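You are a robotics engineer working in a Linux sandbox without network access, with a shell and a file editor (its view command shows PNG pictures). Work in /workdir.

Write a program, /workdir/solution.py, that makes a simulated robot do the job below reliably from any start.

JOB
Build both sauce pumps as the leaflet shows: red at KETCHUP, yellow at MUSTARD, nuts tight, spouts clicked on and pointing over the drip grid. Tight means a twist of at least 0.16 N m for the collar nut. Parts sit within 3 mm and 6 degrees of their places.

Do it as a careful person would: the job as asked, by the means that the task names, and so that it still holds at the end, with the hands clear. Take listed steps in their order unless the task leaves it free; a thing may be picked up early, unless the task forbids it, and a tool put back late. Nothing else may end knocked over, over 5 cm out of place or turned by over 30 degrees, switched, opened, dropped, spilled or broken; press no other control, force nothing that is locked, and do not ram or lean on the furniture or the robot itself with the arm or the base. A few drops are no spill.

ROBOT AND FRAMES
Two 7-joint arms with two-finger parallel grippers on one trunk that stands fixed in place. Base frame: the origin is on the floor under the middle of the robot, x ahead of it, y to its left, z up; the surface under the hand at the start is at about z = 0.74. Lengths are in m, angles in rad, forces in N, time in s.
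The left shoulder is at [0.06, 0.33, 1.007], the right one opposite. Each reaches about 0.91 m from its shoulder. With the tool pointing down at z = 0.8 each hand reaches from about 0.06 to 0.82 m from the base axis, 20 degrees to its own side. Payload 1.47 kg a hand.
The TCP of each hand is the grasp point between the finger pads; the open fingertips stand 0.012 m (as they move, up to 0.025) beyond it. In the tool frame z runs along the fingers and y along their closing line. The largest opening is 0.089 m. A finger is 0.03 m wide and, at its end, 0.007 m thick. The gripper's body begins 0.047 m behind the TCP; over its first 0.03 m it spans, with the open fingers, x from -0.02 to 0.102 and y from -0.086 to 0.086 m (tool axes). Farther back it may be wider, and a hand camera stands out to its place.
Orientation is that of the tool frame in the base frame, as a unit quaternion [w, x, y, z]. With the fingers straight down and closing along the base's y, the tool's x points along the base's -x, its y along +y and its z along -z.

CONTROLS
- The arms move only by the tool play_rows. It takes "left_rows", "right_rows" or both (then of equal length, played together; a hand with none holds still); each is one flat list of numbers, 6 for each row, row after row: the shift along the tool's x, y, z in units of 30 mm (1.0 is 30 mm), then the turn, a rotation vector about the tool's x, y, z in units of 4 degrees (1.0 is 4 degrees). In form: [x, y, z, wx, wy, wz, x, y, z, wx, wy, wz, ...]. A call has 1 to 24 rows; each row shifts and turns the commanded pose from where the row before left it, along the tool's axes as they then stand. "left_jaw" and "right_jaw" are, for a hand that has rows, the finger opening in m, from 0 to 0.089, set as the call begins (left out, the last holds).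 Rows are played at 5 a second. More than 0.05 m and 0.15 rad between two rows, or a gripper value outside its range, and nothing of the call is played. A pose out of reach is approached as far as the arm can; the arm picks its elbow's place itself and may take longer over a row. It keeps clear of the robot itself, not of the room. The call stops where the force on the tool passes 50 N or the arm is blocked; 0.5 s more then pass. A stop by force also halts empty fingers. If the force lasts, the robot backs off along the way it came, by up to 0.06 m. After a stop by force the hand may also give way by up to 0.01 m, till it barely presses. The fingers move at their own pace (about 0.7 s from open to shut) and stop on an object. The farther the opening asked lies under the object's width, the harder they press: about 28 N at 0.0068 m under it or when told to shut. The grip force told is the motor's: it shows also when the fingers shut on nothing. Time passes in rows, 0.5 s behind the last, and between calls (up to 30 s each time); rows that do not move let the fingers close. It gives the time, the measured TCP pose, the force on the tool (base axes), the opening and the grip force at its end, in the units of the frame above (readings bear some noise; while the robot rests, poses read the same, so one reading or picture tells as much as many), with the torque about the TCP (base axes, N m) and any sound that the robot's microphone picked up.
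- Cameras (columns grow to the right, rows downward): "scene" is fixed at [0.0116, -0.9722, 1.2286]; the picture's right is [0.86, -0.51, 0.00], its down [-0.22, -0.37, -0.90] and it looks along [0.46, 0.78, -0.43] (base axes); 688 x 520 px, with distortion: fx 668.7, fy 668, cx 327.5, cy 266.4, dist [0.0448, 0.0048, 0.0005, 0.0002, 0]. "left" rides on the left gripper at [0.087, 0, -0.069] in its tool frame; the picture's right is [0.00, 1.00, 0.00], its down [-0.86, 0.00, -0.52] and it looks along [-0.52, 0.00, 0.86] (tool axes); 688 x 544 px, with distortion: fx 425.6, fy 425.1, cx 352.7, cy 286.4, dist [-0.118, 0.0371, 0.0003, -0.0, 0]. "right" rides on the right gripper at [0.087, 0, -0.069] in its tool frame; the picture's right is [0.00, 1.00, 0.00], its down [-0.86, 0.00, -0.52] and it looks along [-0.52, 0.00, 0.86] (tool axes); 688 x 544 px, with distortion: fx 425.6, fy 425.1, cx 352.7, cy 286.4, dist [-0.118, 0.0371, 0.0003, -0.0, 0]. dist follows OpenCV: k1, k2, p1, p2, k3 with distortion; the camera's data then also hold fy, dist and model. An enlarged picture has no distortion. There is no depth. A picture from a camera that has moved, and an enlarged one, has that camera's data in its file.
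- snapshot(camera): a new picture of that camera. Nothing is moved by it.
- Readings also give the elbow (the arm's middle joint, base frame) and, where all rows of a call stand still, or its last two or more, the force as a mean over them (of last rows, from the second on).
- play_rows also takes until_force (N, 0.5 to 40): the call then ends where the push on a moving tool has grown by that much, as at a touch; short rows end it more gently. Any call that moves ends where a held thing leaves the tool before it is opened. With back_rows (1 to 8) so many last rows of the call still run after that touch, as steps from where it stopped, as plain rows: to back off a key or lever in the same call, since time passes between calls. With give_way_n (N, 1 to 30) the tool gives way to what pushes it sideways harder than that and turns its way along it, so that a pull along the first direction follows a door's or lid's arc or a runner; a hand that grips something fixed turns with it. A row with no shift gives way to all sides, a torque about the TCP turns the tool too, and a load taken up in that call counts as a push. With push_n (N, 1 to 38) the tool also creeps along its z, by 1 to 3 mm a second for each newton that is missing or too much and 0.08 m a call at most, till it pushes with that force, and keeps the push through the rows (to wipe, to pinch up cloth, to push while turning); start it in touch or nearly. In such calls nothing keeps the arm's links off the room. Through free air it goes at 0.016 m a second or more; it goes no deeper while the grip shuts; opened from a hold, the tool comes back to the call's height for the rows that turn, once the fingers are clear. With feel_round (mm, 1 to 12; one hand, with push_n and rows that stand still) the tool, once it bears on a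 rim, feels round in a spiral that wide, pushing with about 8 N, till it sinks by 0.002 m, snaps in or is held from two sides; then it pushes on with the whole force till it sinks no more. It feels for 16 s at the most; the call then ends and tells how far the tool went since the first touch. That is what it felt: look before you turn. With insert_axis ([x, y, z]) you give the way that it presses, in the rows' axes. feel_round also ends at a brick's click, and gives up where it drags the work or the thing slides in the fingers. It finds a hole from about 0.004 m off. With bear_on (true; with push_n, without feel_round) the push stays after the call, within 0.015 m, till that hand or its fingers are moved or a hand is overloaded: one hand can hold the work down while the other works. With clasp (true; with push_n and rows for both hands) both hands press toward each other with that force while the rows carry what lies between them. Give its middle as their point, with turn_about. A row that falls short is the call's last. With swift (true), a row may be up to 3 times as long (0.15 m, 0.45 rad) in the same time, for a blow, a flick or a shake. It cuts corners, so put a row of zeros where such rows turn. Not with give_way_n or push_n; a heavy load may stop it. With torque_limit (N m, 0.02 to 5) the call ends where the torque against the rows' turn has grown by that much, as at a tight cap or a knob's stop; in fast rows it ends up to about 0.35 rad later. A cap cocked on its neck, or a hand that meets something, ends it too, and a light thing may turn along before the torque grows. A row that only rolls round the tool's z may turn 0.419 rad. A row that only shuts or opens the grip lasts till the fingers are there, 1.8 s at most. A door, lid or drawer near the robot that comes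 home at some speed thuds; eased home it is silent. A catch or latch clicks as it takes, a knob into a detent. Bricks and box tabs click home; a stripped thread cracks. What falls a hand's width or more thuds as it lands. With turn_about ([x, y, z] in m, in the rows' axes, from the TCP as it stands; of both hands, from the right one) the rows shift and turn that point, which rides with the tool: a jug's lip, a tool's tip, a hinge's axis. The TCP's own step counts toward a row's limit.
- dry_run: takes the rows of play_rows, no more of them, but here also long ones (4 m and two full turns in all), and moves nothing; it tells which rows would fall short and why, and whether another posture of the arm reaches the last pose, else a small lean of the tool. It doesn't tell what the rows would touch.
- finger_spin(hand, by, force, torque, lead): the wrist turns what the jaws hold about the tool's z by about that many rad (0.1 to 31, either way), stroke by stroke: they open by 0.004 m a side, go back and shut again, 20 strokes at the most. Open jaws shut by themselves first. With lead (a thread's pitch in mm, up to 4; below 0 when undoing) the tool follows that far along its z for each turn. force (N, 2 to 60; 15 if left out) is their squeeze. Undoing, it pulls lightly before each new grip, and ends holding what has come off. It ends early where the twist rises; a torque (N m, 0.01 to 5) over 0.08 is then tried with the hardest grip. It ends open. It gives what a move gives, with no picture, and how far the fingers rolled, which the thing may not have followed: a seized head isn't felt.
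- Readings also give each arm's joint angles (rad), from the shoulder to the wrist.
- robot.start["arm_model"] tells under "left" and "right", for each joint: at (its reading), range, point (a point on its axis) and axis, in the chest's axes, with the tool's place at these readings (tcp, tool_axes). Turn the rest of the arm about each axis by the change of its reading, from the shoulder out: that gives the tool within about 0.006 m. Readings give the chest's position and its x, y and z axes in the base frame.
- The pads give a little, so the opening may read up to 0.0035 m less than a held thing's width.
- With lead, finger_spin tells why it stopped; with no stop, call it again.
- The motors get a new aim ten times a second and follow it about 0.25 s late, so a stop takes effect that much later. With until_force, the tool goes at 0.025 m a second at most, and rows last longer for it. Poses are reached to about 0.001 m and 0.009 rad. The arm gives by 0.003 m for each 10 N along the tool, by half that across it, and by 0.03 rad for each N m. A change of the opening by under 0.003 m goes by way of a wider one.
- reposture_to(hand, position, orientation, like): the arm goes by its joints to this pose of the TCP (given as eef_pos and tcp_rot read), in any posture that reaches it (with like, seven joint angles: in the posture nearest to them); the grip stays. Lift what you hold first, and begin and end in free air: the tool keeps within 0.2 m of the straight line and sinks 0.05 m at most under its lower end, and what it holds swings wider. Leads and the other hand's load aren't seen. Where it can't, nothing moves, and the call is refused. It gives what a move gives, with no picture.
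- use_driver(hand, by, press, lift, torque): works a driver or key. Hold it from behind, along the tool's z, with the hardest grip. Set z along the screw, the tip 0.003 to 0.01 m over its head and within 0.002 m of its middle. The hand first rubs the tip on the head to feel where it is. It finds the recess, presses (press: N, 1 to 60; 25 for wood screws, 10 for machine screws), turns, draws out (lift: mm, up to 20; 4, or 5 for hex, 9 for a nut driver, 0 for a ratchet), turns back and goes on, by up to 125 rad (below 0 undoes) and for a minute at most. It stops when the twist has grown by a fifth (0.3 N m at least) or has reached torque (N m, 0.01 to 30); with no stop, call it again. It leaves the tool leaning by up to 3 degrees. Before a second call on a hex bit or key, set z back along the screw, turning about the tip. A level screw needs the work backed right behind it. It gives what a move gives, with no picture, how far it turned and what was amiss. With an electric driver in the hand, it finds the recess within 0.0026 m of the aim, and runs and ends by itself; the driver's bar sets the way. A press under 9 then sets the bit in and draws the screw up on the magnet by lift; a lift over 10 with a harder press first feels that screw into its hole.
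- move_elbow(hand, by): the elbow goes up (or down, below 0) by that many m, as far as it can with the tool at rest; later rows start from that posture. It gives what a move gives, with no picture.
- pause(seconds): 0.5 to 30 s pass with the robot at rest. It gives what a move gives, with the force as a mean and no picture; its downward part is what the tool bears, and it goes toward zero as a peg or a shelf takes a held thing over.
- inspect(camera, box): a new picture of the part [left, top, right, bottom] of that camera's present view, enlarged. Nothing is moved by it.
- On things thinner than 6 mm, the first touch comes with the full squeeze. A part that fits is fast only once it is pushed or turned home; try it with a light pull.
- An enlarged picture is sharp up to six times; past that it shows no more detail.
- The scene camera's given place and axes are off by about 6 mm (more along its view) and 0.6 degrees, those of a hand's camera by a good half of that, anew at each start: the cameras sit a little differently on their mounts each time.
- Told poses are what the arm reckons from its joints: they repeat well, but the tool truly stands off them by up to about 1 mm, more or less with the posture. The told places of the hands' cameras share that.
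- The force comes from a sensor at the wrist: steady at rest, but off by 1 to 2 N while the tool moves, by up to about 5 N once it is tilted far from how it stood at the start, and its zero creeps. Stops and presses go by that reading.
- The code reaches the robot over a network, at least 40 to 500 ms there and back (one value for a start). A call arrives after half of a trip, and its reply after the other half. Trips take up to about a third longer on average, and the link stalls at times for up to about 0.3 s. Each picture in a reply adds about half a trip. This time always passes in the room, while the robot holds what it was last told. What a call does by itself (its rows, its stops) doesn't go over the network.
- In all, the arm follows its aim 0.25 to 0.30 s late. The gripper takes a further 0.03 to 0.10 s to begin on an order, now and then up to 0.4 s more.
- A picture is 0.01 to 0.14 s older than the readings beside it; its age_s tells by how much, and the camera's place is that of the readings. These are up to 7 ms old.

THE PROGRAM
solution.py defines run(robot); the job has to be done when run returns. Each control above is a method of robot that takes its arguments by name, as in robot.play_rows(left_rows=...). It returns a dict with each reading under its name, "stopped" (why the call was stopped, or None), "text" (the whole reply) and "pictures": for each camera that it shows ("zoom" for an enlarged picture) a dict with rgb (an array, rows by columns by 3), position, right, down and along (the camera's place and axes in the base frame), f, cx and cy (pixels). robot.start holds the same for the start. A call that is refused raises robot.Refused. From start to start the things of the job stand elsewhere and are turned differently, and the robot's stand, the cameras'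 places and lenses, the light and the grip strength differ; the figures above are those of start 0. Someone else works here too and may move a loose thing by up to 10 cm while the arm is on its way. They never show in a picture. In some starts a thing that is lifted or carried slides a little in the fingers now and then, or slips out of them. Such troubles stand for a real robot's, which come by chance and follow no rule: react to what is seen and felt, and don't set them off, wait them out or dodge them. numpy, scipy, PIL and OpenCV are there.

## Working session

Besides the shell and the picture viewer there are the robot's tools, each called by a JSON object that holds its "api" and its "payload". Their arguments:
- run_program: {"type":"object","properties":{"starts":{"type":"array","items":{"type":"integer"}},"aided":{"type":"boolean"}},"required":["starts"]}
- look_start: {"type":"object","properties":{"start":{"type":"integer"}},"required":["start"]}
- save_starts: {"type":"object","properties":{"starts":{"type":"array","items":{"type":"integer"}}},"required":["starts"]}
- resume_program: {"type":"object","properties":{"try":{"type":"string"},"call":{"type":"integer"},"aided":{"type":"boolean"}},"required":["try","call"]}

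Start 0 reads:
t: 0.0
left_eef_pos: [0.4309, 0.2828, 1.0059]
left_tcp_rot: [0.0, 0.0, 1.0, 0.0]
left_force: [0.0, 0.0, 0.0]
left_moment: [0.0, 0.0, 0.0]
left_gripper_width: 0.0888
left_finger_force: 0.1
left_joint angles: [0.506, -0.368, -0.33, 2.274, -0.126, 1.22, -2.902]
left_elbow: [0.0168, 0.3741, 1.298]
right_eef_pos: [0.4425, -0.1365, 1.0328]
right_tcp_rot: [0.0, 0.0, 1.0, 0.0]
right_force: [0.0, 0.0, 0.0]
right_moment: [0.0, 0.0, 0.0]
right_gripper_width: 0.0888
right_finger_force: 0.1
right_joint angles: [0.956, -0.19, -0.447, 2.033, -0.086, 1.279, -2.601]
right_elbow: [0.0741, -0.3502, 1.3039]
chest position: [0.0, 0.0001, 1.0069]
chest axes: [[1.0, 0.0, 0.0], [0.0, 1.0, 0.0], [0.0, 0.0, 1.0]]
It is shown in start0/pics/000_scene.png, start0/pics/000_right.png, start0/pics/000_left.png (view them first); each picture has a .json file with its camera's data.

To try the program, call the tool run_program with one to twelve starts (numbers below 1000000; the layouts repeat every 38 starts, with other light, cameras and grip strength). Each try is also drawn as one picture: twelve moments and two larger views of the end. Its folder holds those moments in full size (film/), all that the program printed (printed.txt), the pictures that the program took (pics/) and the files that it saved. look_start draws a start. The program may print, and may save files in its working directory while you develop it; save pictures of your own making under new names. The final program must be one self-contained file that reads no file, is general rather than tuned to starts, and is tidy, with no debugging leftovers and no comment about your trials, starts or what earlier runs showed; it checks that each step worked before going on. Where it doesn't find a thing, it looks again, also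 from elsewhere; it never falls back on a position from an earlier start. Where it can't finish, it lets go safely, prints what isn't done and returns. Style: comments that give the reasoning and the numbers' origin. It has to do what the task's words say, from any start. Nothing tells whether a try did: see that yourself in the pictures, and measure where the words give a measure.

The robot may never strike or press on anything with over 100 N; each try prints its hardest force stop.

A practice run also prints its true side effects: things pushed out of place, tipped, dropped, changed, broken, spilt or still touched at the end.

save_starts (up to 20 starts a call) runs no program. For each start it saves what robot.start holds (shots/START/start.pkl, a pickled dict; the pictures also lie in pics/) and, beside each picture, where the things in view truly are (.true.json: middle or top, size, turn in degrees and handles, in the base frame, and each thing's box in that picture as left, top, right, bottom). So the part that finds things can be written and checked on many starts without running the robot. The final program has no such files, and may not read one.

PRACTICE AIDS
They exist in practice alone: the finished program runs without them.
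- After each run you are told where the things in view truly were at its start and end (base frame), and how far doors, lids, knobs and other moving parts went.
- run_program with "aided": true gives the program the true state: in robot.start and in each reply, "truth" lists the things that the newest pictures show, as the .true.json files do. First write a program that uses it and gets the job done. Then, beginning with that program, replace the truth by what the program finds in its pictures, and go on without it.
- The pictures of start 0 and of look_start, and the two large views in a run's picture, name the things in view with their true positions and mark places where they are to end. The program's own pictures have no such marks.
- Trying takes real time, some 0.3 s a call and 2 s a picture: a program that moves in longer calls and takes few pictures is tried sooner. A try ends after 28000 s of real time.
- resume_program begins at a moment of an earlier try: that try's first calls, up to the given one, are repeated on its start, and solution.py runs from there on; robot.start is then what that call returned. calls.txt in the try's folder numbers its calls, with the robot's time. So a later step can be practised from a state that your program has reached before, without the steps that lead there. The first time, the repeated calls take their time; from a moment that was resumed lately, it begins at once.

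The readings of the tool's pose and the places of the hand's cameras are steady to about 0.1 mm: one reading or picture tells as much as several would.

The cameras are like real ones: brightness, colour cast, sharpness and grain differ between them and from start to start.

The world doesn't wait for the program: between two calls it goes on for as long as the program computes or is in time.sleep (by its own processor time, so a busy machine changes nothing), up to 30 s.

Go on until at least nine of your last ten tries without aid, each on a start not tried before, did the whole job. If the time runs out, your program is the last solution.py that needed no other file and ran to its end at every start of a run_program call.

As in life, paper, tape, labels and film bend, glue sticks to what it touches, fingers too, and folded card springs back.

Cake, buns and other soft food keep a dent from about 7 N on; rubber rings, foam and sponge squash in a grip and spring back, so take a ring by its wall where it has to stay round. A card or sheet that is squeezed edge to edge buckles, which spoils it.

```bash
cd /workdir; ls -laR . | head -50; cat start0/pics/*.json; nproc; free -g; python3 -V
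```

```text
.:
total 16
drwxr-xr-x  4 agent agent 4096 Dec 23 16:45 .
drwxr-xr-x 22 root  root  4096 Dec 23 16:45 ..
drwxr-xr-x  2 agent agent 4096 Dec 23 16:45 pics
drwxr-xr-x  3 agent agent 4096 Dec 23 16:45 start0

./pics:
total 8
drwxr-xr-x 2 agent agent 4096 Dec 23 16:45 .
drwxr-xr-x 4 agent agent 4096 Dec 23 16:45 ..

./start0:
total 12
drwxr-xr-x 3 agent agent 4096 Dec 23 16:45 .
drwxr-xr-x 4 agent agent 4096 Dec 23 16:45 ..
drwxr-xr-x 2 agent agent 4096 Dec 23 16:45 pics

./start0/pics:
total 1388
drwxr-xr-x 2 agent agent   4096 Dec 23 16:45 .
drwxr-xr-x 3 agent agent   4096 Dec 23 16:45 ..
-rw-r--r-- 1 agent agent    271 Jan  1  1970 000_left.json
-rw-r--r-- 1 agent agent 487170 Jan  1  1970 000_left.png
-rw-r--r-- 1 agent agent    273 Jan  1  1970 000_right.json
-rw-r--r-- 1 agent agent 440754 Jan  1  1970 000_right.png
-rw-r--r-- 1 agent agent    274 Jan  1  1970 000_scene.json
-rw-r--r-- 1 agent agent 468827 Jan  1  1970 000_scene.png
{"position": [0.3437, 0.2829, 1.0747], "right": [-0.0006, 1.0, -0.002], "down": [0.8561, 0.0017, 0.5167], "along": [0.5167, -0.0014, -0.8561], "f": 425.6, "cx": 352.7, "cy": 286.4, "fy": 425.1, "dist": [-0.118, 0.0371, 0.0003, -0.0, 0], "model": "radial", "age_s": 0.098}{"position": [0.3555, -0.1358, 1.1018], "right": [-0.0002, 1.0, -0.0027], "down": [0.8564, 0.0015, 0.5163], "along": [0.5163, -0.0022, -0.8564], "f": 425.6, "cx": 352.7, "cy": 286.4, "fy": 425.1, "dist": [-0.118, 0.0371, 0.0003, -0.0, 0], "model": "radial", "age_s": 0.106}{"position": [0.0116, -0.9722, 1.2286], "right": [0.862, -0.507, 0.0], "down": [-0.2193, -0.3729, -0.9016], "along": [0.4571, 0.7771, -0.4326], "f": 668.7, "cx": 327.5, "cy": 266.4, "fy": 668.0, "dist": [0.0448, 0.0048, 0.0005, 0.0002, 0], "model": "radial", "age_s": 0.086}2
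               total        used        free      shared  buff/cache   available
Mem:               3           0           3           0           0           3
Swap:              0           0           0
Python 3.13.15
```

View /workdir/start0/pics/000_scene.png

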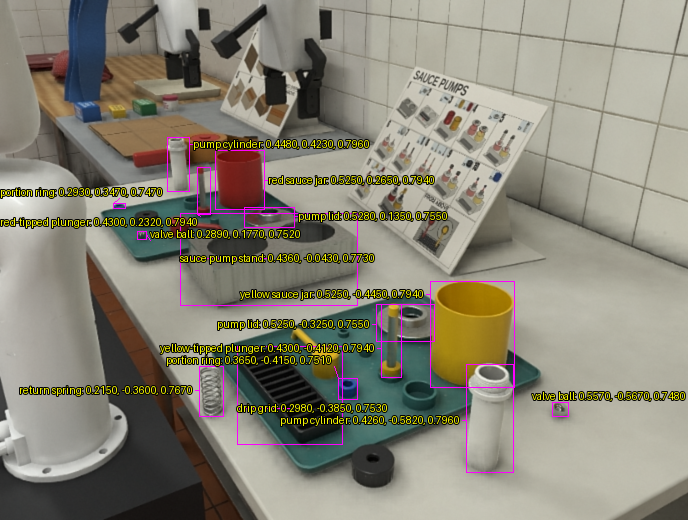

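View /workdir/start0/pics/000_right.png

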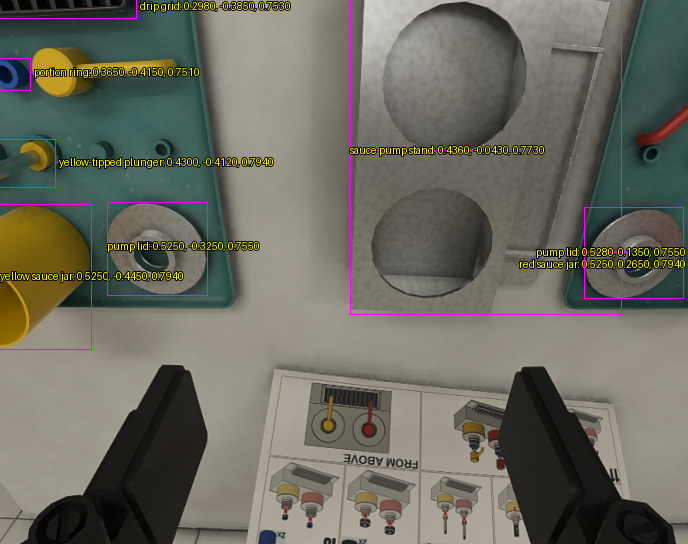

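View /workdir/start0/pics/000_left.png

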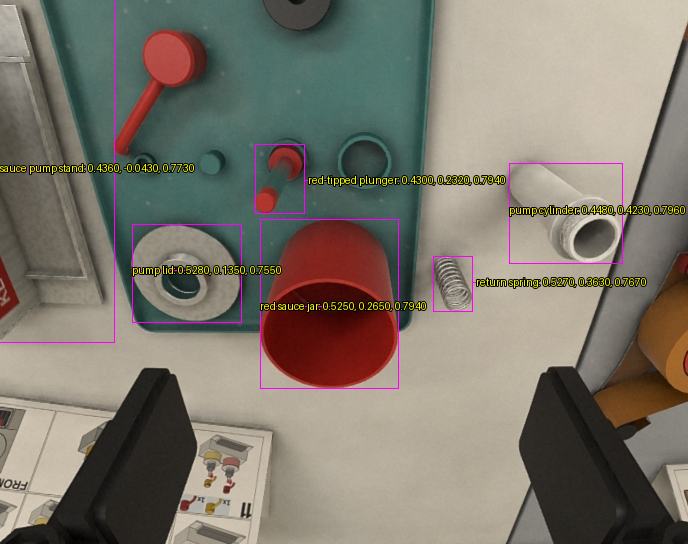

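{"api": "save_starts", "payload": {"starts": [0,1,2,3,4,5,6,7,8,9,10,11,12,13,14,15,16,17,18,19]}}

```text
shots/0: start.pkl, pics/000_scene.true.json, pics/000_right.true.json, pics/000_left.true.json
shots/1: start.pkl, pics/000_scene.true.json, pics/000_right.true.json, pics/000_left.true.json
shots/2: start.pkl, pics/000_scene.true.json, pics/000_right.true.json, pics/000_left.true.json
shots/3: start.pkl, pics/000_scene.true.json, pics/000_right.true.json, pics/000_left.true.json
shots/4: start.pkl, pics/000_scene.true.json, pics/000_right.true.json, pics/000_left.true.json
shots/5: start.pkl, pics/000_scene.true.json, pics/000_right.true.json, pics/000_left.true.json
shots/6: start.pkl, pics/000_scene.true.json, pics/000_right.true.json, pics/000_left.true.json
shots/7: start.pkl, pics/000_scene.true.json, pics/000_right.true.json, pics/000_left.true.json
shots/8: start.pkl, pics/000_scene.true.json, pics/000_right.true.json, pics/000_left.true.json
shots/9: start.pkl, pics/000_scene.true.json, pics/000_right.true.json, pics/000_left.true.json
shots/10: start.pkl, pics/000_scene.true.json, pics/000_right.true.json, pics/000_left.true.json
shots/11: start.pkl, pics/000_scene.true.json, pics/000_right.true.json, pics/000_left.true.json
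shots/12: start.pkl, pics/000_scene.true.json, pics/000_right.true.json, pics/000_left.true.json
shots/13: start.pkl, pics/000_scene.true.json, pics/000_right.true.json, pics/000_left.true.json
shots/14: start.pkl, pics/000_scene.true.json, pics/000_right.true.json, pics/000_left.true.json
shots/15: start.pkl, pics/000_scene.true.json, pics/000_right.true.json, pics/000_left.true.json
shots/16: start.pkl, pics/000_scene.true.json, pics/000_right.true.json, pics/000_left.true.json
shots/17: start.pkl, pics/000_scene.true.json, pics/000_right.true.json, pics/000_left.true.json
shots/18: start.pkl, pics/000_scene.true.json, pics/000_right.true.json, pics/000_left.true.json
shots/19: start.pkl, pics/000_scene.true.json, pics/000_right.true.json, pics/000_left.true.json
```

```bash
cd /workdir; cat > solution.py <<'EOF'
import numpy as np, pickle
def run(robot):
    s = robot.start
    print({k:(v if k not in ('pictures',) else list(v.keys())) for k,v in s.items()})
    r = robot.inspect(camera="scene", box=[370,60,560,280])
    print(r['text'])
    r = robot.inspect(camera="scene", box=[390,60,500,150])
    r = robot.inspect(camera="scene", box=[450,80,560,170])
    r = robot.inspect(camera="scene", box=[370,130,480,220])
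    r = robot.inspect(camera="scene", box=[420,150,530,240])
    r = robot.inspect(camera="scene", box=[380,190,490,280])
    print({k:(v if k not in ('pictures',) else {kk:{a:(b if a!='rgb' else b.shape) for a,b in vv.items()} for kk,vv in v.items()}) for k,v in r.items()})
EOF
```

```text
(no output)
```

{"api": "run_program", "payload": {"starts": [0], "aided": true}}

```text
start 0: the program ran to its end; ended at 4 s after 6 calls; force stops 0; side effects: none; picture: runs/002_start0/film.png
truly, at the start (base frame, m): sauce pump stand middle [0.436, -0.043, 0.773], turned 178.0 degrees; drip grid middle [0.298, -0.385, 0.753], turned -90.0 degrees; red sauce jar middle [0.525, 0.265, 0.794], turned -90.0 degrees; pump lid middle [0.528, 0.135, 0.755], turned 11.0 degrees; pump cylinder middle [0.448, 0.423, 0.796], turned 96.0 degrees; valve ball middle [0.289, 0.177, 0.752], turned -41.0 degrees; return spring middle [0.527, 0.363, 0.767], turned -23.0 degrees; red-tipped plunger middle [0.43, 0.232, 0.794], turned -90.0 degrees; portion ring middle [0.293, 0.347, 0.747], turned -145.0 degrees; yellow sauce jar middle [0.525, -0.445, 0.794], turned -90.0 degrees; pump lid middle [0.525, -0.325, 0.755], turned -90.0 degrees; pump cylinder middle [0.426, -0.582, 0.796], turned -167.0 degrees; valve ball middle [0.557, -0.567, 0.748], turned 130.0 degrees; return spring middle [0.215, -0.36, 0.767], turned -135.0 degrees; yellow-tipped plunger middle [0.43, -0.412, 0.794], turned -90.0 degrees; portion ring middle [0.365, -0.415, 0.751], turned -90.0 degrees
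truly, at the end (base frame, m): sauce pump stand middle [0.436, -0.043, 0.773], turned 178.0 degrees; drip grid middle [0.298, -0.385, 0.753], turned -90.0 degrees; red sauce jar middle [0.525, 0.265, 0.794], turned -90.0 degrees; pump lid middle [0.528, 0.135, 0.755], turned 11.0 degrees; pump cylinder middle [0.448, 0.423, 0.796], turned 96.0 degrees; valve ball middle [0.289, 0.177, 0.752], turned -41.0 degrees; return spring middle [0.527, 0.363, 0.767], turned -23.0 degrees; red-tipped plunger middle [0.43, 0.232, 0.794], turned -90.0 degrees; portion ring middle [0.293, 0.347, 0.747], turned -145.0 degrees; yellow sauce jar middle [0.525, -0.445, 0.794], turned -90.0 degrees; pump lid middle [0.525, -0.325, 0.755], turned -90.0 degrees; pump cylinder middle [0.426, -0.582, 0.796], turned -167.0 degrees; valve ball middle [0.557, -0.567, 0.748], turned 130.0 degrees; return spring middle [0.215, -0.36, 0.767], turned -135.0 degrees; yellow-tipped plunger middle [0.43, -0.412, 0.794], turned -90.0 degrees; portion ring middle [0.365, -0.415, 0.751], turned -90.0 degrees
, 'tilt': 0, 'foot_top_z': [0.74, 0.806]}, {'name': 'drip grid', 'centre': [0.298, -0.385, 0.753], 'size': [0.17, 0.055, 0.018], 'yaw': -90.0, 'tilt': 0, 'foot_top_z': [0.744, 0.762]}, {'name': 'red sauce jar', 'centre': [0.525, 0.265, 0.794], 'size': [0.094, 0.094, 0.1], 'yaw': -90.0, 'tilt': 0, 'foot_top_z': [0.744, 0.844]}, {'name': 'pump lid', 'centre': [0.528, 0.135, 0.755], 'size': [0.096, 0.096, 0.022], 'yaw': 11.0, 'tilt': 0, 'foot_top_z': [0.744, 0.766]}, {'name': 'pump cylinder', 'centre': [0.448, 0.423, 0.796], 'size': [0.042, 0.042, 0.112], 'yaw': 96.0, 'tilt': 0, 'foot_top_z': [0.74, 0.852]}, {'name': 'valve ball', 'centre': [0.289, 0.177, 0.752], 'size': [0.016, 0.016, 0.016], 'yaw':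 -41.0, 'tilt': 0, 'foot_top_z': [0.744, 0.76]}, {'name': 'return spring', 'centre': [0.527, 0.363, 0.767], 'size': [0.023, 0.023, 0.055], 'yaw': -23.0, 'tilt': 0, 'foot_top_z': [0.74, 0.795]}, {'name': 'red-tipped plunger', 'centre': [0.43, 0.232, 0.794], 'size': [0.024, 0.024, 0.1], 'yaw': -90.0, 'tilt': 0, 'foot_top_z': [0.744, 0.844]}, {'name': 'portion ring', 'centre': [0.293, 0.347, 0.747], 'size': [0.022, 0.022, 0.014], 'yaw': -145.0, 'tilt': 0, 'foot_top_z': [0.74, 0.754]}, {'name': 'yellow sauce jar', 'centre': [0.525, -0.445, 0.794], 'size': [0.094, 0.094, 0.1], 'yaw': -90.0, 'tilt': 0, 'foot_top_z': [0.744, 0.844]}, {'name': 'pump lid', 'centre': [0.525, -0.325, 0.755], 'size': [0.096, 0.096, 0.022], 'yaw': -90.0, 'tilt': 0, 'foot_top_z': [0.744, 0.766]}, {'name': 'pump cylinder', 'centre': [0.426, -0.582, 0.796], 'size': [0.042, 0.042, 0.112], 'yaw': -167.0, 'tilt': 0, 'foot_top_z': [0.74, 0.852]}, {'name': 'valve ball', 'centre': [0.557, -0.567, 0.748], 'size': [0.016, 0.016, 0.016], 'yaw': 130.0, 'tilt': 25, 'foot_top_z': [0.736, 0.76]}, {'name': 'return spring', 'centre': [0.215, -0.36, 0.767], 'size': [0.023, 0.023, 0.055], 'yaw': -135.0, 'tilt': 0, 'foot_top_z': [0.74, 0.795]}, {'name': 'yellow-tipped plunger', 'centre': [0.43, -0.412, 0.794], 'size': [0.024, 0.024, 0.1], 'yaw': -90.0, 'tilt': 0, 'foot_top_z': [0.744, 0.844]}, {'name': 'portion ring', 'centre': [0.365, -0.415, 0.751], 'size': [0.022, 0.022, 0.014], 'yaw': -90.0, 'tilt': 0, 'foot_top_z': [0.744, 0.758]}], 'pictures': {'zoom': {'position': array([ 0.0116, -0.9722,  1.2286]), 'right': array([ 0.862, -0.507,  0.   ]), 'down': array([-0.2193, -0.3729, -0.9016]), 'along': array([ 0.4571,  0.7771, -0.4326]), 'f': 3831.8, 'cx': -270.5, 'cy': 437.9, 'age_s': 0.085, 'rgb': (516, 688, 3)}}}
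```

```bash
cd /workdir; ls -R runs | head -60; head -c 6000 runs/002_start0/printed.txt; cat runs/002_start0/calls.txt; cat shots/0/pics/000_scene.true.json | head -c 3000
```

```text
runs:
002_start0

runs/002_start0:
calls.txt
film
film.png
pics
printed.txt
solution.py

runs/002_start0/film:
00_0s.png
01_0s.png
02_0s.png
03_0s.png
04_0s.png
05_0s.png
06_4s.png
07_4s.png
08_4s.png
09_4s.png
10_4s.png
11_4s.png

runs/002_start0/pics:
000_left.json
000_left.png
000_right.json
000_right.png
000_scene.json
000_scene.png
001_zoom.json
001_zoom.png
002_zoom.json
002_zoom.png
003_zoom.json
003_zoom.png
004_zoom.json
004_zoom.png
005_zoom.json
005_zoom.png
006_zoom.json
006_zoom.png
{'stopped': None, 'text': 't: 0.0\nleft_eef_pos: [0.4309, 0.2828, 1.0059]\nleft_tcp_rot: [0.0, 0.0, 1.0, 0.0]\nleft_force: [0.0, 0.0, 0.0]\nleft_moment: [0.0, 0.0, 0.0]\nleft_gripper_width: 0.0888\nleft_finger_force: 0.1\nleft_joint angles: [0.506, -0.368, -0.33, 2.274, -0.126, 1.22, -2.902]\nleft_elbow: [0.0168, 0.3741, 1.298]\nright_eef_pos: [0.4425, -0.1365, 1.0328]\nright_tcp_rot: [0.0, 0.0, 1.0, 0.0]\nright_force: [0.0, 0.0, 0.0]\nright_moment: [0.0, 0.0, 0.0]\nright_gripper_width: 0.0888\nright_finger_force: 0.1\nright_joint angles: [0.956, -0.19, -0.447, 2.033, -0.086, 1.279, -2.601]\nright_elbow: [0.0741, -0.3502, 1.3039]\nchest position: [0.0, 0.0001, 1.0069]\nchest axes: [[1.0, 0.0, 0.0], [0.0, 1.0, 0.0], [0.0, 0.0, 1.0]]', 't': 0.0, 'left_eef_pos': [0.4309, 0.2828, 1.0059], 'left_tcp_rot': [0.0, 0.0, 1.0, 0.0], 'left_force': [0.0, 0.0, 0.0], 'left_moment': [0.0, 0.0, 0.0], 'left_gripper_width': 0.0888, 'left_finger_force': 0.1, 'left_joint angles': [0.506, -0.368, -0.33, 2.274, -0.126, 1.22, -2.902], 'left_elbow': [0.0168, 0.3741, 1.298], 'right_eef_pos': [0.4425, -0.1365, 1.0328], 'right_tcp_rot':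 [0.0, 0.0, 1.0, 0.0], 'right_force': [0.0, 0.0, 0.0], 'right_moment': [0.0, 0.0, 0.0], 'right_gripper_width': 0.0888, 'right_finger_force': 0.1, 'right_joint angles': [0.956, -0.19, -0.447, 2.033, -0.086, 1.279, -2.601], 'right_elbow': [0.0741, -0.3502, 1.3039], 'chest position': [0.0, 0.0001, 1.0069], 'chest axes': [[1.0, 0.0, 0.0], [0.0, 1.0, 0.0], [0.0, 0.0, 1.0]], 'truth': [{'name': 'sauce pump stand', 'centre': [0.436, -0.043, 0.773], 'size': [0.244, 0.184, 0.066], 'yaw': 178.0, 'tilt': 0, 'foot_top_z': [0.74, 0.806]}, {'name': 'drip grid', 'centre': [0.298, -0.385, 0.753], 'size': [0.17, 0.055, 0.018], 'yaw': -90.0, 'tilt': 0, 'foot_top_z': [0.744, 0.762]}, {'name': 'red sauce jar', 'centre': [0.525, 0.265, 0.794], 'size': [0.094, 0.094, 0.1], 'yaw': -90.0, 'tilt': 0, 'foot_top_z': [0.744, 0.844]}, {'name': 'pump lid', 'centre': [0.528, 0.135, 0.755], 'size': [0.096, 0.096, 0.022], 'yaw': 11.0, 'tilt': 0, 'foot_top_z': [0.744, 0.766]}, {'name': 'pump cylinder', 'centre': [0.448, 0.423, 0.796], 'size': [0.042, 0.042, 0.112], 'yaw': 96.0, 'tilt': 0, 'foot_top_z': [0.74, 0.852]}, {'name': 'valve ball', 'centre': [0.289, 0.177, 0.752], 'size': [0.016, 0.016, 0.016], 'yaw': -41.0, 'tilt': 0, 'foot_top_z': [0.744, 0.76]}, {'name': 'return spring', 'centre': [0.527, 0.363, 0.767], 'size': [0.023, 0.023, 0.055], 'yaw': -23.0, 'tilt': 0, 'foot_top_z': [0.74, 0.795]}, {'name': 'red-tipped plunger', 'centre': [0.43, 0.232, 0.794], 'size': [0.024, 0.024, 0.1], 'yaw': -90.0, 'tilt': 0, 'foot_top_z': [0.744, 0.844]}, {'name': 'portion ring', 'centre': [0.293, 0.347, 0.747], 'size': [0.022, 0.022, 0.014], 'yaw': -145.0, 'tilt': 0, 'foot_top_z': [0.74, 0.754]}, {'name': 'yellow sauce jar', 'centre': [0.525, -0.445, 0.794], 'size': [0.094, 0.094, 0.1], 'yaw': -90.0, 'tilt': 0, 'foot_top_z':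 [0.744, 0.844]}, {'name': 'pump lid', 'centre': [0.525, -0.325, 0.755], 'size': [0.096, 0.096, 0.022], 'yaw': -90.0, 'tilt': 0, 'foot_top_z': [0.744, 0.766]}, {'name': 'pump cylinder', 'centre': [0.426, -0.582, 0.796], 'size': [0.042, 0.042, 0.112], 'yaw': -167.0, 'tilt': 0, 'foot_top_z': [0.74, 0.852]}, {'name': 'valve ball', 'centre': [0.557, -0.567, 0.748], 'size': [0.016, 0.016, 0.016], 'yaw': 130.0, 'tilt': 25, 'foot_top_z': [0.736, 0.76]}, {'name': 'return spring', 'centre': [0.215, -0.36, 0.767], 'size': [0.023, 0.023, 0.055], 'yaw': -135.0, 'tilt': 0, 'foot_top_z': [0.74, 0.795]}, {'name': 'yellow-tipped plunger', 'centre': [0.43, -0.412, 0.794], 'size': [0.024, 0.024, 0.1], 'yaw': -90.0, 'tilt': 0, 'foot_top_z': [0.744, 0.844]}, {'name': 'portion ring', 'centre': [0.365, -0.415, 0.751], 'size': [0.022, 0.022, 0.014], 'yaw': -90.0, 'tilt': 0, 'foot_top_z': [0.744, 0.758]}], 'pictures': ['scene', 'right', 'left'], 'arm_model': {'left': {'at': [0.50545, -0.36826, -0.33057, 2.27399, -0.12497, 1.21964, -2.90301], 'range': [[-3.05433, 3.05433], [-2.02458, 2.05949], [-3.05433, 3.05433], [-0.05236, 3.15905], [-3.05433, 3.05433], [-1.65806, 3.10669], [-3.05433, 3.05433]], 'point': [[0.06, 0.33, 0.0], [0.06, 0.33, 0.0], [-0.0323, 0.3811, 0.2734], [0.0165, 0.3735, 0.2912], [0.357, 0.3006, 0.2457], [0.357, 0.3006, 0.2457], [0.4309, 0.2827, 0.1488]], 'axis': [[0.0, 0.0, -1.0], [0.4842, 0.875, 0.0], [0.3149, -0.1743, -0.933], [0.193, 0.9742, -0.1168], [-0.9125, 0.222, 0.3437], [0.2365, 0.9716, 0.0002], [-0.0004, -0.0002, 1.0]], 'slides': [False, False, False, False, False, False, False], 'tcp': [0.4309, 0.2827, -0.001], 'tool_axes': [[-1.0, 0.0001, -0.0004], [0.0001, 1.0, 0.0002], [0.0004, 0.0002, -1.0]]}, 'right': {'at': [0.95714, -0.18937, -0.44768, 2.03366, -0.08517, 1.2802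, -2.60054], 'range': [[-3.05433, 3.05433], [-2.02458, 2.05949], [-3.05433, 3.05433], [-0.05236, 3.15905], [-3.05433, 3.05433], [-1.65806, 3.10669], [-3.05433, 3.05433]], 'point': [[0.06, -0.33, 0.0], [0.06, -0.33, 0.0], [0.0282, -0.3751, 0.2878], [0.0736, -0.3502, 0.2967], [0.3772, -0.1755, 0.2725], [0.3772, -0.1755, 0.2725], [0.4424, -0.1364, 0.1755]], 'axis': [[0.0, 0.0, 1.0], [-0.8175, 0.5759, 0.0], [-0.1084, -0.1539, 0.9821], [-0.4921, 0.8667, 0.0815], [0.8213, 0.4933, -0.2866], [-0.5149, 0.8572, -0.0001], [0.0, -0.0001, -1.0]], 'slides': [False, False, False, False, False, False, False], 'tcp': [0.4424, -0.1364, 0.0257], 'tool_axes': [[-1.0, 0.0002, 0.0], [0.0002, 1.0, -0.0001], [0.0, -0.0001, -1.0]]}}}
2.35 times; it has an f, cx and cy of its own
{'stopped': None, 'text': '5.73 times; it has an f, cx and cy of its own', '5.73 times; it has an f, cx and cy of its own': '', 'truth': [{'name': 'sauce pump stand', 'centre': [0.436, -0.043, 0.773], 'size': [0.244, 0.184, 0.066], 'yaw': 178.0, 'tilt': 0, 'foot_top_z': [0.74, 0.806]}, {'name': 'drip grid', 'centre': [0.298, -0.385, 0.753], 'size': [0.17, 0.055, 0.018], 'yaw': -90.0, 'tilt': 0, 'foot_top_z': [0.744, 0.762]}, {'name': 'red sauce jar', 'centre': [0.525, 0.265, 0.794], 'size':1 0.3 s inspect
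2 0.8 s inspect
3 1.4 s inspect
4 2.1 s inspect
5 2.6 s inspect
6 3.2 s inspect
{"time_s": 0.0, "things": [{"name": "sauce pump stand", "centre": [0.436, -0.043, 0.773], "size": [0.244, 0.184, 0.066], "yaw": 178.0, "tilt": 0, "foot_top_z": [0.74, 0.806], "box": [180, 213, 357, 305]}, {"name": "drip grid", "centre": [0.298, -0.385, 0.753], "size": [0.17, 0.055, 0.018], "yaw": -90.0, "tilt": 0, "foot_top_z": [0.744, 0.762], "box": [237, 346, 342, 444]}, {"name": "red sauce jar", "centre": [0.525, 0.265, 0.794], "size": [0.094, 0.094, 0.1], "yaw": -90.0, "tilt": 0, "foot_top_z": [0.744, 0.844], "box": [215, 150, 264, 209]}, {"name": "pump lid", "centre": [0.528, 0.135, 0.755], "size": [0.096, 0.096, 0.022], "yaw": 11.0, "tilt": 0, "foot_top_z": [0.744, 0.766], "box": [244, 207, 294, 227]}, {"name": "pump cylinder", "centre": [0.448, 0.423, 0.796], "size": [0.042, 0.042, 0.112], "yaw": 96.0, "tilt": 0, "foot_top_z": [0.74, 0.852], "box": [167, 137, 189, 191]}, {"name": "valve ball", "centre": [0.289, 0.177, 0.752], "size": [0.016, 0.016, 0.016], "yaw": -41.0, "tilt": 0, "foot_top_z": [0.744, 0.76], "box": [137, 231, 146, 239]}, {"name": "return spring", "centre": [0.527, 0.363, 0.767], "size": [0.023, 0.023, 0.055], "yaw": -23.0, "tilt": 0, "foot_top_z": [0.74, 0.795]}, {"name": "red-tipped plunger", "centre": [0.43, 0.232, 0.794], "size": [0.024, 0.024, 0.1], "yaw": -90.0, "tilt": 0, "foot_top_z": [0.744, 0.844], "box": [197, 167, 210, 214]}, {"name": "portion ring", "centre": [0.293, 0.347, 0.747], "size": [0.022, 0.022, 0.014], "yaw": -145.0, "tilt": 0, "foot_top_z": [0.74, 0.754], "box": [113, 203, 125, 208]}, {"name": "yellow sauce jar", "centre": [0.525, -0.445, 0.794], "size": [0.094, 0.094, 0.1], "yaw": -90.0, "tilt": 0, "foot_top_z": [0.744, 0.844], "box": [430, 281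, 514, 387]}, {"name": "pump lid", "centre": [0.525, -0.325, 0.755], "size": [0.096, 0.096, 0.022], "yaw": -90.0, "tilt": 0, "foot_top_z": [0.744, 0.766], "box": [376, 304, 434, 341]}, {"name": "pump cylinder", "centre": [0.426, -0.582, 0.796], "size": [0.042, 0.042, 0.112], "yaw": -167.0, "tilt": 0, "foot_top_z": [0.74, 0.852], "box": [466, 364, 513, 472]}, {"name": "valve ball", "centre": [0.557, -0.567, 0.748], "size": [0.016, 0.016, 0.016], "yaw": 130.0, "tilt": 25, "foot_top_z": [0.736, 0.76], "box": [552, 402, 568, 416]}, {"name": "return spring", "centre": [0.215, -0.36, 0.767], "size": [0.023, 0.023, 0.055], "yaw": -135.0, "tilt": 0, "foot_top_z": [0.74, 0.795], "box": [199, 366, 223, 416]}, {"name": "yellow-tipped plunger", "centre": [0.43, -0.412, 0.794], "size": [0.024, 0.024, 0.1], "yaw": -90.0, "tilt": 0, "foot_top_z": [0.744, 0.844], "box": [381, 304, 401, 377]}, {"name": "portion ring", "centre": [0.365, -0.415, 0.751], "size": [0.022, 0.022, 0.014], "yaw": -90.0, "tilt": 0, "foot_top_z": [0.744, 0.758], "box": [338, 378, 357, 399]}]}
```

View /workdir/runs/002_start0/pics/001_zoom.png

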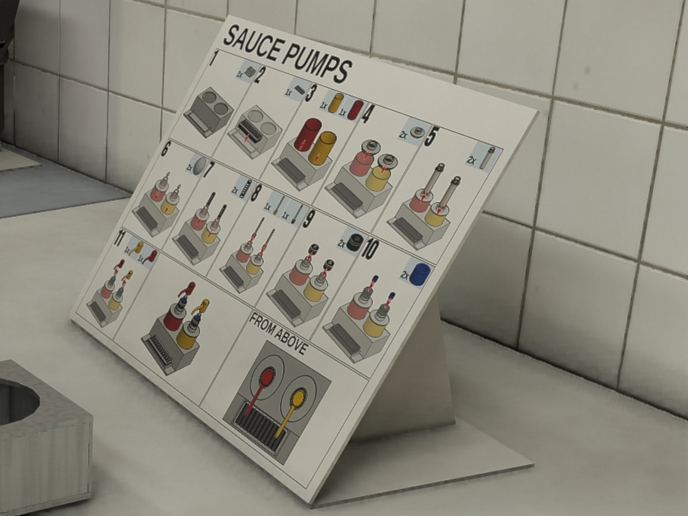

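View /workdir/runs/002_start0/pics/002_zoom.png

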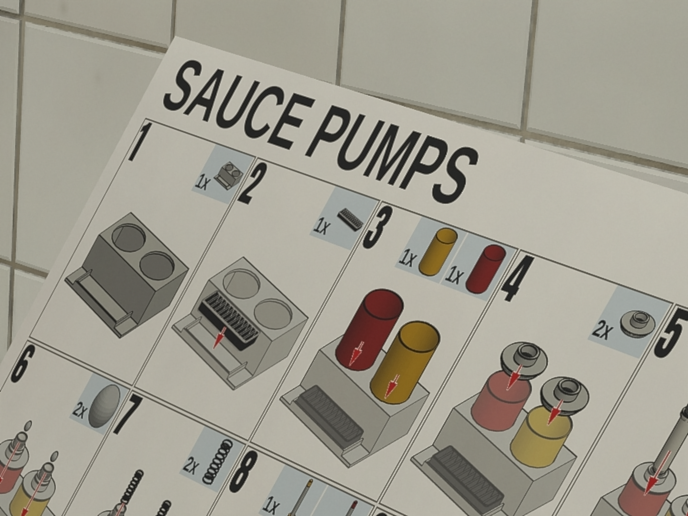

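View /workdir/runs/002_start0/pics/003_zoom.png

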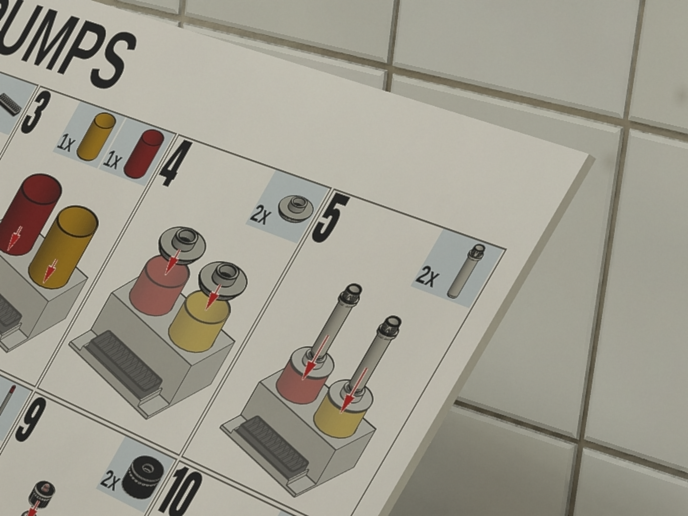

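View /workdir/runs/002_start0/pics/004_zoom.png

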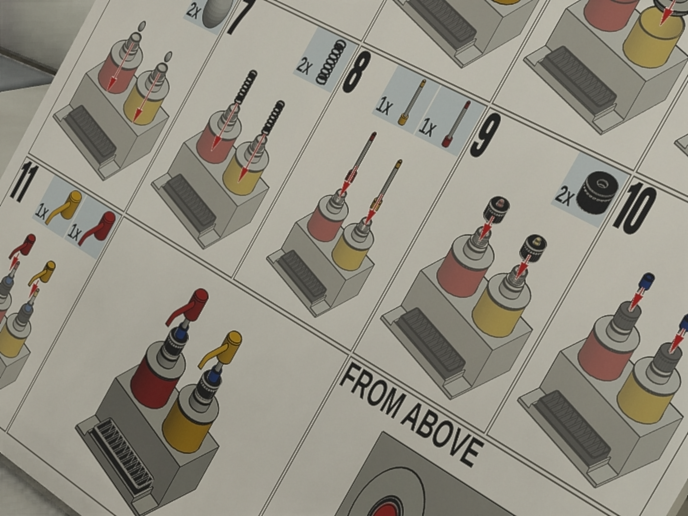

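View /workdir/runs/002_start0/pics/006_zoom.png

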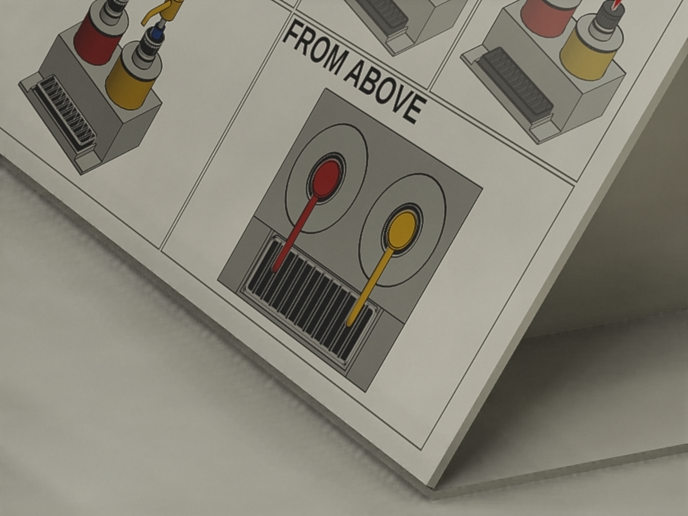

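```bash
cd /workdir; mkdir -p v; cat > mont.py <<'EOF'
import sys
from PIL import Image, ImageDraw
def mont(files, out, cols=3, scale=1.0, labels=None):
    ims=[Image.open(f).convert('RGB') if isinstance(f,str) else Image.fromarray(f) for f in files]
    w=int(max(i.width for i in ims)*scale); h=int(max(i.height for i in ims)*scale)
    rows=(len(ims)+cols-1)//cols
    M=Image.new('RGB',(w*cols,h*rows))
    for k,i in enumerate(ims):
        i=i.resize((int(i.width*scale),int(i.height*scale)),Image.LANCZOS)
        d=ImageDraw.Draw(i); d.text((3,3),labels[k] if labels else (files[k][-40:] if isinstance(files[k],str) else str(k)),fill=(255,0,255))
        M.paste(i,((k%cols)*w,(k//cols)*h))
    M.save(out)
if __name__=='__main__':
    mont(sys.argv[4:], sys.argv[1], int(sys.argv[2]), float(sys.argv[3]))
EOF
python3 mont.py v/a.png 3 0.9 shots/{1,2,3,4,5,6}/pics/000_scene.png
python3 - <<'EOF'
import json,glob
for s in range(20):
    th={}
    for c in ['scene','left','right']:
        for t in json.load(open(f'shots/{s}/pics/000_{c}.true.json'))['things']:
            th[(t['name'],tuple(t['centre']))]=t
    st=[t for t in th.values() if 'stand' in t['name']]
    print(s,len(th),[(t['centre'],t['yaw']) for t in st], json.load(open(f'shots/{s}/pics/000_scene.json'))['position'])
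    print('    ', '; '.join(f"{t['name'].replace('pump ','').replace(' sauce','')[:9]} {t['centre'][0]:.2f},{t['centre'][1]:.2f},{t['foot_top_z'][0]:.3f}"+(f" tilt{t['tilt']}" if t['tilt'] and 'ball' not in t['name'] else '') for t in th.values() if 'stand' not in t['name']))
EOF
```

```text
0 16 [([0.436, -0.043, 0.773], 178.0)] [0.0116, -0.9722, 1.2286]
     drip grid 0.30,-0.39,0.744; red jar 0.53,0.27,0.744; lid 0.53,0.14,0.744; cylinder 0.45,0.42,0.740; valve bal 0.29,0.18,0.744; return sp 0.53,0.36,0.740; red-tippe 0.43,0.23,0.744; portion r 0.29,0.35,0.740; yellow ja 0.53,-0.45,0.744; lid 0.53,-0.33,0.744; cylinder 0.43,-0.58,0.740; valve bal 0.56,-0.57,0.736; return sp 0.21,-0.36,0.740; yellow-ti 0.43,-0.41,0.744; portion r 0.36,-0.41,0.744
1 16 [([0.608, -0.152, 0.773], 173.0)] [0.0689, -0.9755, 1.2292]
     drip grid 0.49,-0.52,0.744; red jar 0.72,0.17,0.744; lid 0.72,0.04,0.744; cylinder 0.52,0.32,0.740; valve bal 0.78,-0.12,0.740; return sp 0.80,0.20,0.740; red-tippe 0.63,0.13,0.744; portion r 0.67,0.25,0.740; yellow ja 0.72,-0.56,0.744; lid 0.71,-0.44,0.744; cylinder 0.84,-0.54,0.740; valve bal 0.78,-0.30,0.740; return sp 0.52,-0.32,0.740; yellow-ti 0.62,-0.53,0.744; portion r 0.74,-0.34,0.740
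2 16 [([0.537, -0.011, 0.773], -9.0)] [0.3342, 0.9173, 1.1975]
     drip grid 0.40,-0.34,0.744; red jar 0.62,0.32,0.744; lid 0.62,0.20,0.744; cylinder 0.68,0.44,0.740; valve bal 0.37,0.29,0.739; return sp 0.36,-0.05,0.740; red-tippe 0.53,0.28,0.744; portion r 0.35,0.04,0.740; yellow ja 0.62,-0.40,0.744; lid 0.62,-0.28,0.744; cylinder 0.49,-0.53,0.740; valve bal 0.59,-0.19,0.740; return sp 0.34,-0.30,0.740; yellow-ti 0.53,-0.36,0.744; portion r 0.34,-0.11,0.740
3 16 [([0.62, -0.09, 0.773], -90.0)] [0.6678, 0.8886, 1.2995]
     drip grid 0.50,-0.39,0.744; red jar 0.72,0.43,0.740; lid 0.72,0.14,0.744; cylinder 0.72,0.28,0.744; valve bal 0.41,-0.15,0.740; return sp 0.48,-0.10,0.740; red-tippe 0.63,0.23,0.744; portion r 0.44,0.01,0.740; yellow ja 0.72,-0.45,0.744; lid 0.73,-0.32,0.744; cylinder 0.48,-0.58,0.740; valve bal 0.75,0.01,0.740; return sp 0.77,-0.09,0.740; yellow-ti 0.63,-0.41,0.744; portion r 0.77,-0.05,0.740
4 16 [([0.65, -0.159, 0.773], -90.0)] [0.0611, 0.6433, 1.2733]
     drip grid 0.50,-0.43,0.744; red jar 0.72,0.21,0.744; lid 0.72,0.10,0.744; cylinder 0.61,0.36,0.740; valve bal 0.79,-0.03,0.740; return sp 0.50,-0.07,0.740; red-tippe 0.63,0.18,0.744; portion r 0.83,0.02,0.740; yellow ja 0.72,-0.49,0.744; lid 0.72,-0.38,0.744; cylinder 0.45,-0.23,0.740; valve bal 0.57,-0.47,0.744; return sp 0.82,-0.50,0.740; yellow-ti 0.63,-0.46,0.744; portion r 0.72,-0.64,0.740
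5 16 [([0.524, -0.137, 0.773], 13.0)] [0.4402, 0.8239, 1.1973]
     drip grid 0.41,-0.44,0.744; red jar 0.52,0.34,0.740; lid 0.60,0.20,0.744; cylinder 0.44,0.21,0.744; valve bal 0.64,0.01,0.740; return sp 0.35,0.24,0.744; red-tippe 0.50,0.18,0.744; portion r 0.35,-0.14,0.740; yellow ja 0.64,-0.49,0.744; lid 0.64,-0.36,0.744; cylinder 0.51,-0.51,0.744; valve bal 0.52,-0.34,0.739; return sp 0.34,-0.26,0.740; yellow-ti 0.54,-0.46,0.744; portion r 0.47,-0.64,0.740
6 16 [([0.585, -0.177, 0.773], -90.0)] [0.2746, -1.0834, 1.3238]
     drip grid 0.47,-0.47,0.744; red jar 0.68,0.17,0.744; lid 0.68,0.04,0.744; cylinder 0.67,0.31,0.740; valve bal 0.76,0.14,0.740; return sp 0.77,-0.15,0.740; red-tippe 0.58,0.13,0.744; portion r 0.41,-0.08,0.740; yellow ja 0.71,-0.52,0.744; lid 0.72,-0.40,0.744; cylinder 0.60,-0.55,0.744; valve bal 0.39,-0.52,0.740; return sp 0.71,-0.14,0.740; yellow-ti 0.60,-0.50,0.744; portion r 0.39,-0.38,0.740
7 16 [([0.561, -0.004, 0.773], -99.0)] [0.1737, -0.8654, 1.3395]
     drip grid 0.44,-0.30,0.744; red jar 0.65,0.35,0.744; lid 0.66,0.23,0.744; cylinder 0.46,0.23,0.744; valve bal 0.54,0.47,0.740; return sp 0.59,0.55,0.740; red-tippe 0.56,0.32,0.744; portion r 0.40,0.18,0.744; yellow ja 0.67,-0.36,0.744; lid 0.67,-0.24,0.744; cylinder 0.78,-0.26,0.740; valve bal 0.56,-0.18,0.744; return sp 0.70,-0.09,0.740; yellow-ti 0.57,-0.32,0.744; portion r 0.61,-0.52,0.740
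8 16 [([0.562, 0.028, 0.773], -89.0)] [0.2349, 0.901, 1.2094]
     drip grid 0.45,-0.28,0.744; red jar 0.68,0.36,0.744; lid 0.66,0.23,0.744; cylinder 0.49,0.41,0.744; valve bal 0.38,0.16,0.740; return sp 0.76,0.07,0.740; red-tippe 0.58,0.33,0.744; portion r 0.58,0.46,0.740; yellow ja 0.68,-0.34,0.744; lid 0.68,-0.23,0.744; cylinder 0.49,-0.48,0.740; valve bal 0.42,-0.14,0.740; return sp 0.77,-0.09,0.740; yellow-ti 0.58,-0.31,0.744; portion r 0.59,-0.27,0.744
9 16 [([0.457, -0.138, 0.773], -152.0)] [0.1822, -1.0254, 1.3359]
     drip grid 0.40,-0.43,0.744; red jar 0.61,0.21,0.744; lid 0.61,0.09,0.744; cylinder 0.52,0.24,0.744; valve bal 0.67,-0.04,0.740; return sp 0.36,0.26,0.744; red-tippe 0.51,0.18,0.744; portion r 0.55,0.37,0.740; yellow ja 0.62,-0.49,0.744; lid 0.62,-0.38,0.744; cylinder 0.74,-0.39,0.740; valve bal 0.44,-0.59,0.740; return sp 0.73,-0.15,0.740; yellow-ti 0.53,-0.46,0.744; portion r 0.72,-0.28,0.740
10 16 [([0.582, -0.133, 0.773], -99.0)] [0.1012, -0.9776, 1.3162]
     drip grid 0.50,-0.42,0.744; red jar 0.72,0.21,0.744; lid 0.72,0.10,0.744; cylinder 0.49,0.30,0.740; valve bal 0.43,-0.21,0.740; return sp 0.49,0.20,0.744; red-tippe 0.63,0.18,0.744; portion r 0.86,0.17,0.740; yellow ja 0.73,-0.48,0.744; lid 0.73,-0.36,0.744; cylinder 0.67,-0.66,0.740; valve bal 0.44,-0.09,0.740; return sp 0.77,-0.23,0.740; yellow-ti 0.64,-0.45,0.744; portion r 0.53,-0.64,0.740
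11 16 [([0.589, -0.201, 0.773], -88.0)] [-0.2762, -1.2208, 1.3586]
     drip grid 0.45,-0.48,0.744; red jar 0.70,0.15,0.744; lid 0.69,0.03,0.744; cylinder 0.63,0.27,0.740; valve bal 0.43,-0.11,0.740; return sp 0.72,-0.09,0.740; red-tippe 0.60,0.12,0.744; portion r 0.44,-0.17,0.740; yellow ja 0.68,-0.55,0.744; lid 0.68,-0.42,0.744; cylinder 0.46,-0.67,0.740; valve bal 0.53,-0.56,0.744; return sp 0.39,-0.30,0.740; yellow-ti 0.58,-0.51,0.744; portion r 0.54,-0.66,0.740
12 16 [([0.586, -0.192, 0.773], 12.0)] [-0.1728, -1.0048, 1.194]
     drip grid 0.38,-0.47,0.744; red jar 0.62,0.17,0.744; lid 0.62,0.04,0.744; cylinder 0.36,-0.13,0.740; valve bal 0.72,0.04,0.740; return sp 0.62,-0.04,0.740; red-tippe 0.53,0.13,0.744; portion r 0.34,-0.00,0.740; yellow ja 0.62,-0.54,0.744; lid 0.60,-0.42,0.744; cylinder 0.72,-0.47,0.740; valve bal 0.72,-0.38,0.740; return sp 0.38,-0.22,0.740; yellow-ti 0.51,-0.50,0.744; portion r 0.64,-0.71,0.740
13 16 [([0.554, -0.096, 0.773], -86.0)] [0.1027, 0.7733, 1.1377]
     drip grid 0.45,-0.39,0.744; red jar 0.66,0.25,0.744; lid 0.66,0.12,0.744; cylinder 0.42,0.12,0.744; valve bal 0.74,-0.00,0.740; return sp 0.51,0.26,0.744; red-tippe 0.56,0.21,0.744; portion r 0.42,-0.03,0.740; yellow ja 0.68,-0.45,0.744; lid 0.68,-0.33,0.744; cylinder 0.82,-0.35,0.740; valve bal 0.73,-0.21,0.740; return sp 0.69,-0.06,0.740; yellow-ti 0.58,-0.41,0.744; portion r 0.63,-0.57,0.740
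14 16 [([0.599, -0.048, 0.773], -87.0)] [0.2413, -0.9421, 1.2669]
     drip grid 0.45,-0.34,0.744; red jar 0.66,0.34,0.744; lid 0.66,0.22,0.744; cylinder 0.50,0.28,0.744; valve bal 0.73,0.18,0.740; return sp 0.67,0.11,0.740; red-tippe 0.56,0.31,0.744; portion r 0.78,0.17,0.740; yellow ja 0.68,-0.40,0.744; lid 0.68,-0.28,0.744; cylinder 0.58,-0.42,0.744; valve bal 0.43,-0.06,0.740; return sp 0.58,-0.48,0.740; yellow-ti 0.58,-0.36,0.744; portion r 0.56,-0.29,0.744
15 16 [([0.628, -0.018, 0.773], -91.0)] [-0.2016, -1.037, 1.4008]
     drip grid 0.50,-0.34,0.744; red jar 0.72,0.32,0.744; lid 0.72,0.20,0.744; cylinder 0.67,0.48,0.740; valve bal 0.42,0.12,0.740; return sp 0.49,0.07,0.740; red-tippe 0.63,0.28,0.744; portion r 0.84,0.42,0.740; yellow ja 0.74,-0.39,0.744; lid 0.74,-0.26,0.744; cylinder 0.48,-0.54,0.740; valve bal 0.54,-0.19,0.740; return sp 0.81,-0.14,0.740; yellow-ti 0.63,-0.36,0.744; portion r 0.48,-0.09,0.740
16 16 [([0.671, -0.138, 0.773], 174.0)] [0.2888, 0.8296, 1.2776]
     drip grid 0.50,-0.39,0.744; red jar 0.70,0.24,0.744; lid 0.70,0.12,0.744; cylinder 0.66,0.40,0.740; valve bal 0.75,0.02,0.740; return sp 0.56,0.38,0.740; red-tippe 0.61,0.21,0.744; portion r 0.49,0.26,0.744; yellow ja 0.72,-0.45,0.744; lid 0.72,-0.33,0.744; cylinder 0.62,-0.54,0.740; valve bal 0.57,-0.44,0.744; return sp 0.42,-0.13,0.740; yellow-ti 0.63,-0.41,0.744; portion r 0.49,-0.21,0.740
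17 16 [([0.68, -0.133, 0.773], 0.0)] [-0.1289, -0.8436, 1.288]
     drip grid 0.48,-0.42,0.744; red jar 0.72,0.17,0.744; lid 0.71,0.05,0.744; cylinder 0.61,0.31,0.740; valve bal 0.48,0.17,0.744; return sp 0.51,0.09,0.744; red-tippe 0.62,0.14,0.744; portion r 0.90,0.21,0.740; yellow ja 0.63,-0.67,0.740; lid 0.72,-0.35,0.744; cylinder 0.75,-0.49,0.744; valve bal 0.48,-0.22,0.740; return sp 0.46,-0.10,0.740; yellow-ti 0.62,-0.45,0.744; portion r 0.46,-0.17,0.740
18 16 [([0.679, -0.151, 0.773], -168.0)] [0.4341, -1.0831, 1.252]
     drip grid 0.48,-0.42,0.744; red jar 0.70,0.21,0.744; lid 0.71,0.09,0.744; cylinder 0.47,0.05,0.744; valve bal 0.81,0.10,0.740; return sp 0.48,0.33,0.740; red-tippe 0.61,0.18,0.744; portion r 0.47,-0.19,0.740; yellow ja 0.71,-0.48,0.744; lid 0.71,-0.36,0.744; cylinder 0.92,-0.54,0.740; valve bal 0.59,-0.40,0.744; return sp 0.77,-0.59,0.740; yellow-ti 0.61,-0.45,0.744; portion r 0.65,-0.58,0.740
19 16 [([0.577, -0.003, 0.773], -90.0)] [0.1335, 0.8625, 1.2183]
     drip grid 0.45,-0.28,0.744; red jar 0.67,0.34,0.744; lid 0.68,0.22,0.744; cylinder 0.53,0.49,0.740; return sp 0.67,0.46,0.740; red-tippe 0.59,0.31,0.744; portion r 0.44,0.09,0.740; yellow ja 0.68,-0.34,0.744; lid 0.68,-0.23,0.744; cylinder 0.57,-0.43,0.740; valve bal 0.43,0.03,0.740; return sp 0.76,0.00,0.740; yellow-ti 0.58,-0.31,0.744; portion r 0.37,-0.26,0.740; collar nu 0.48,0.35,0.744
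```

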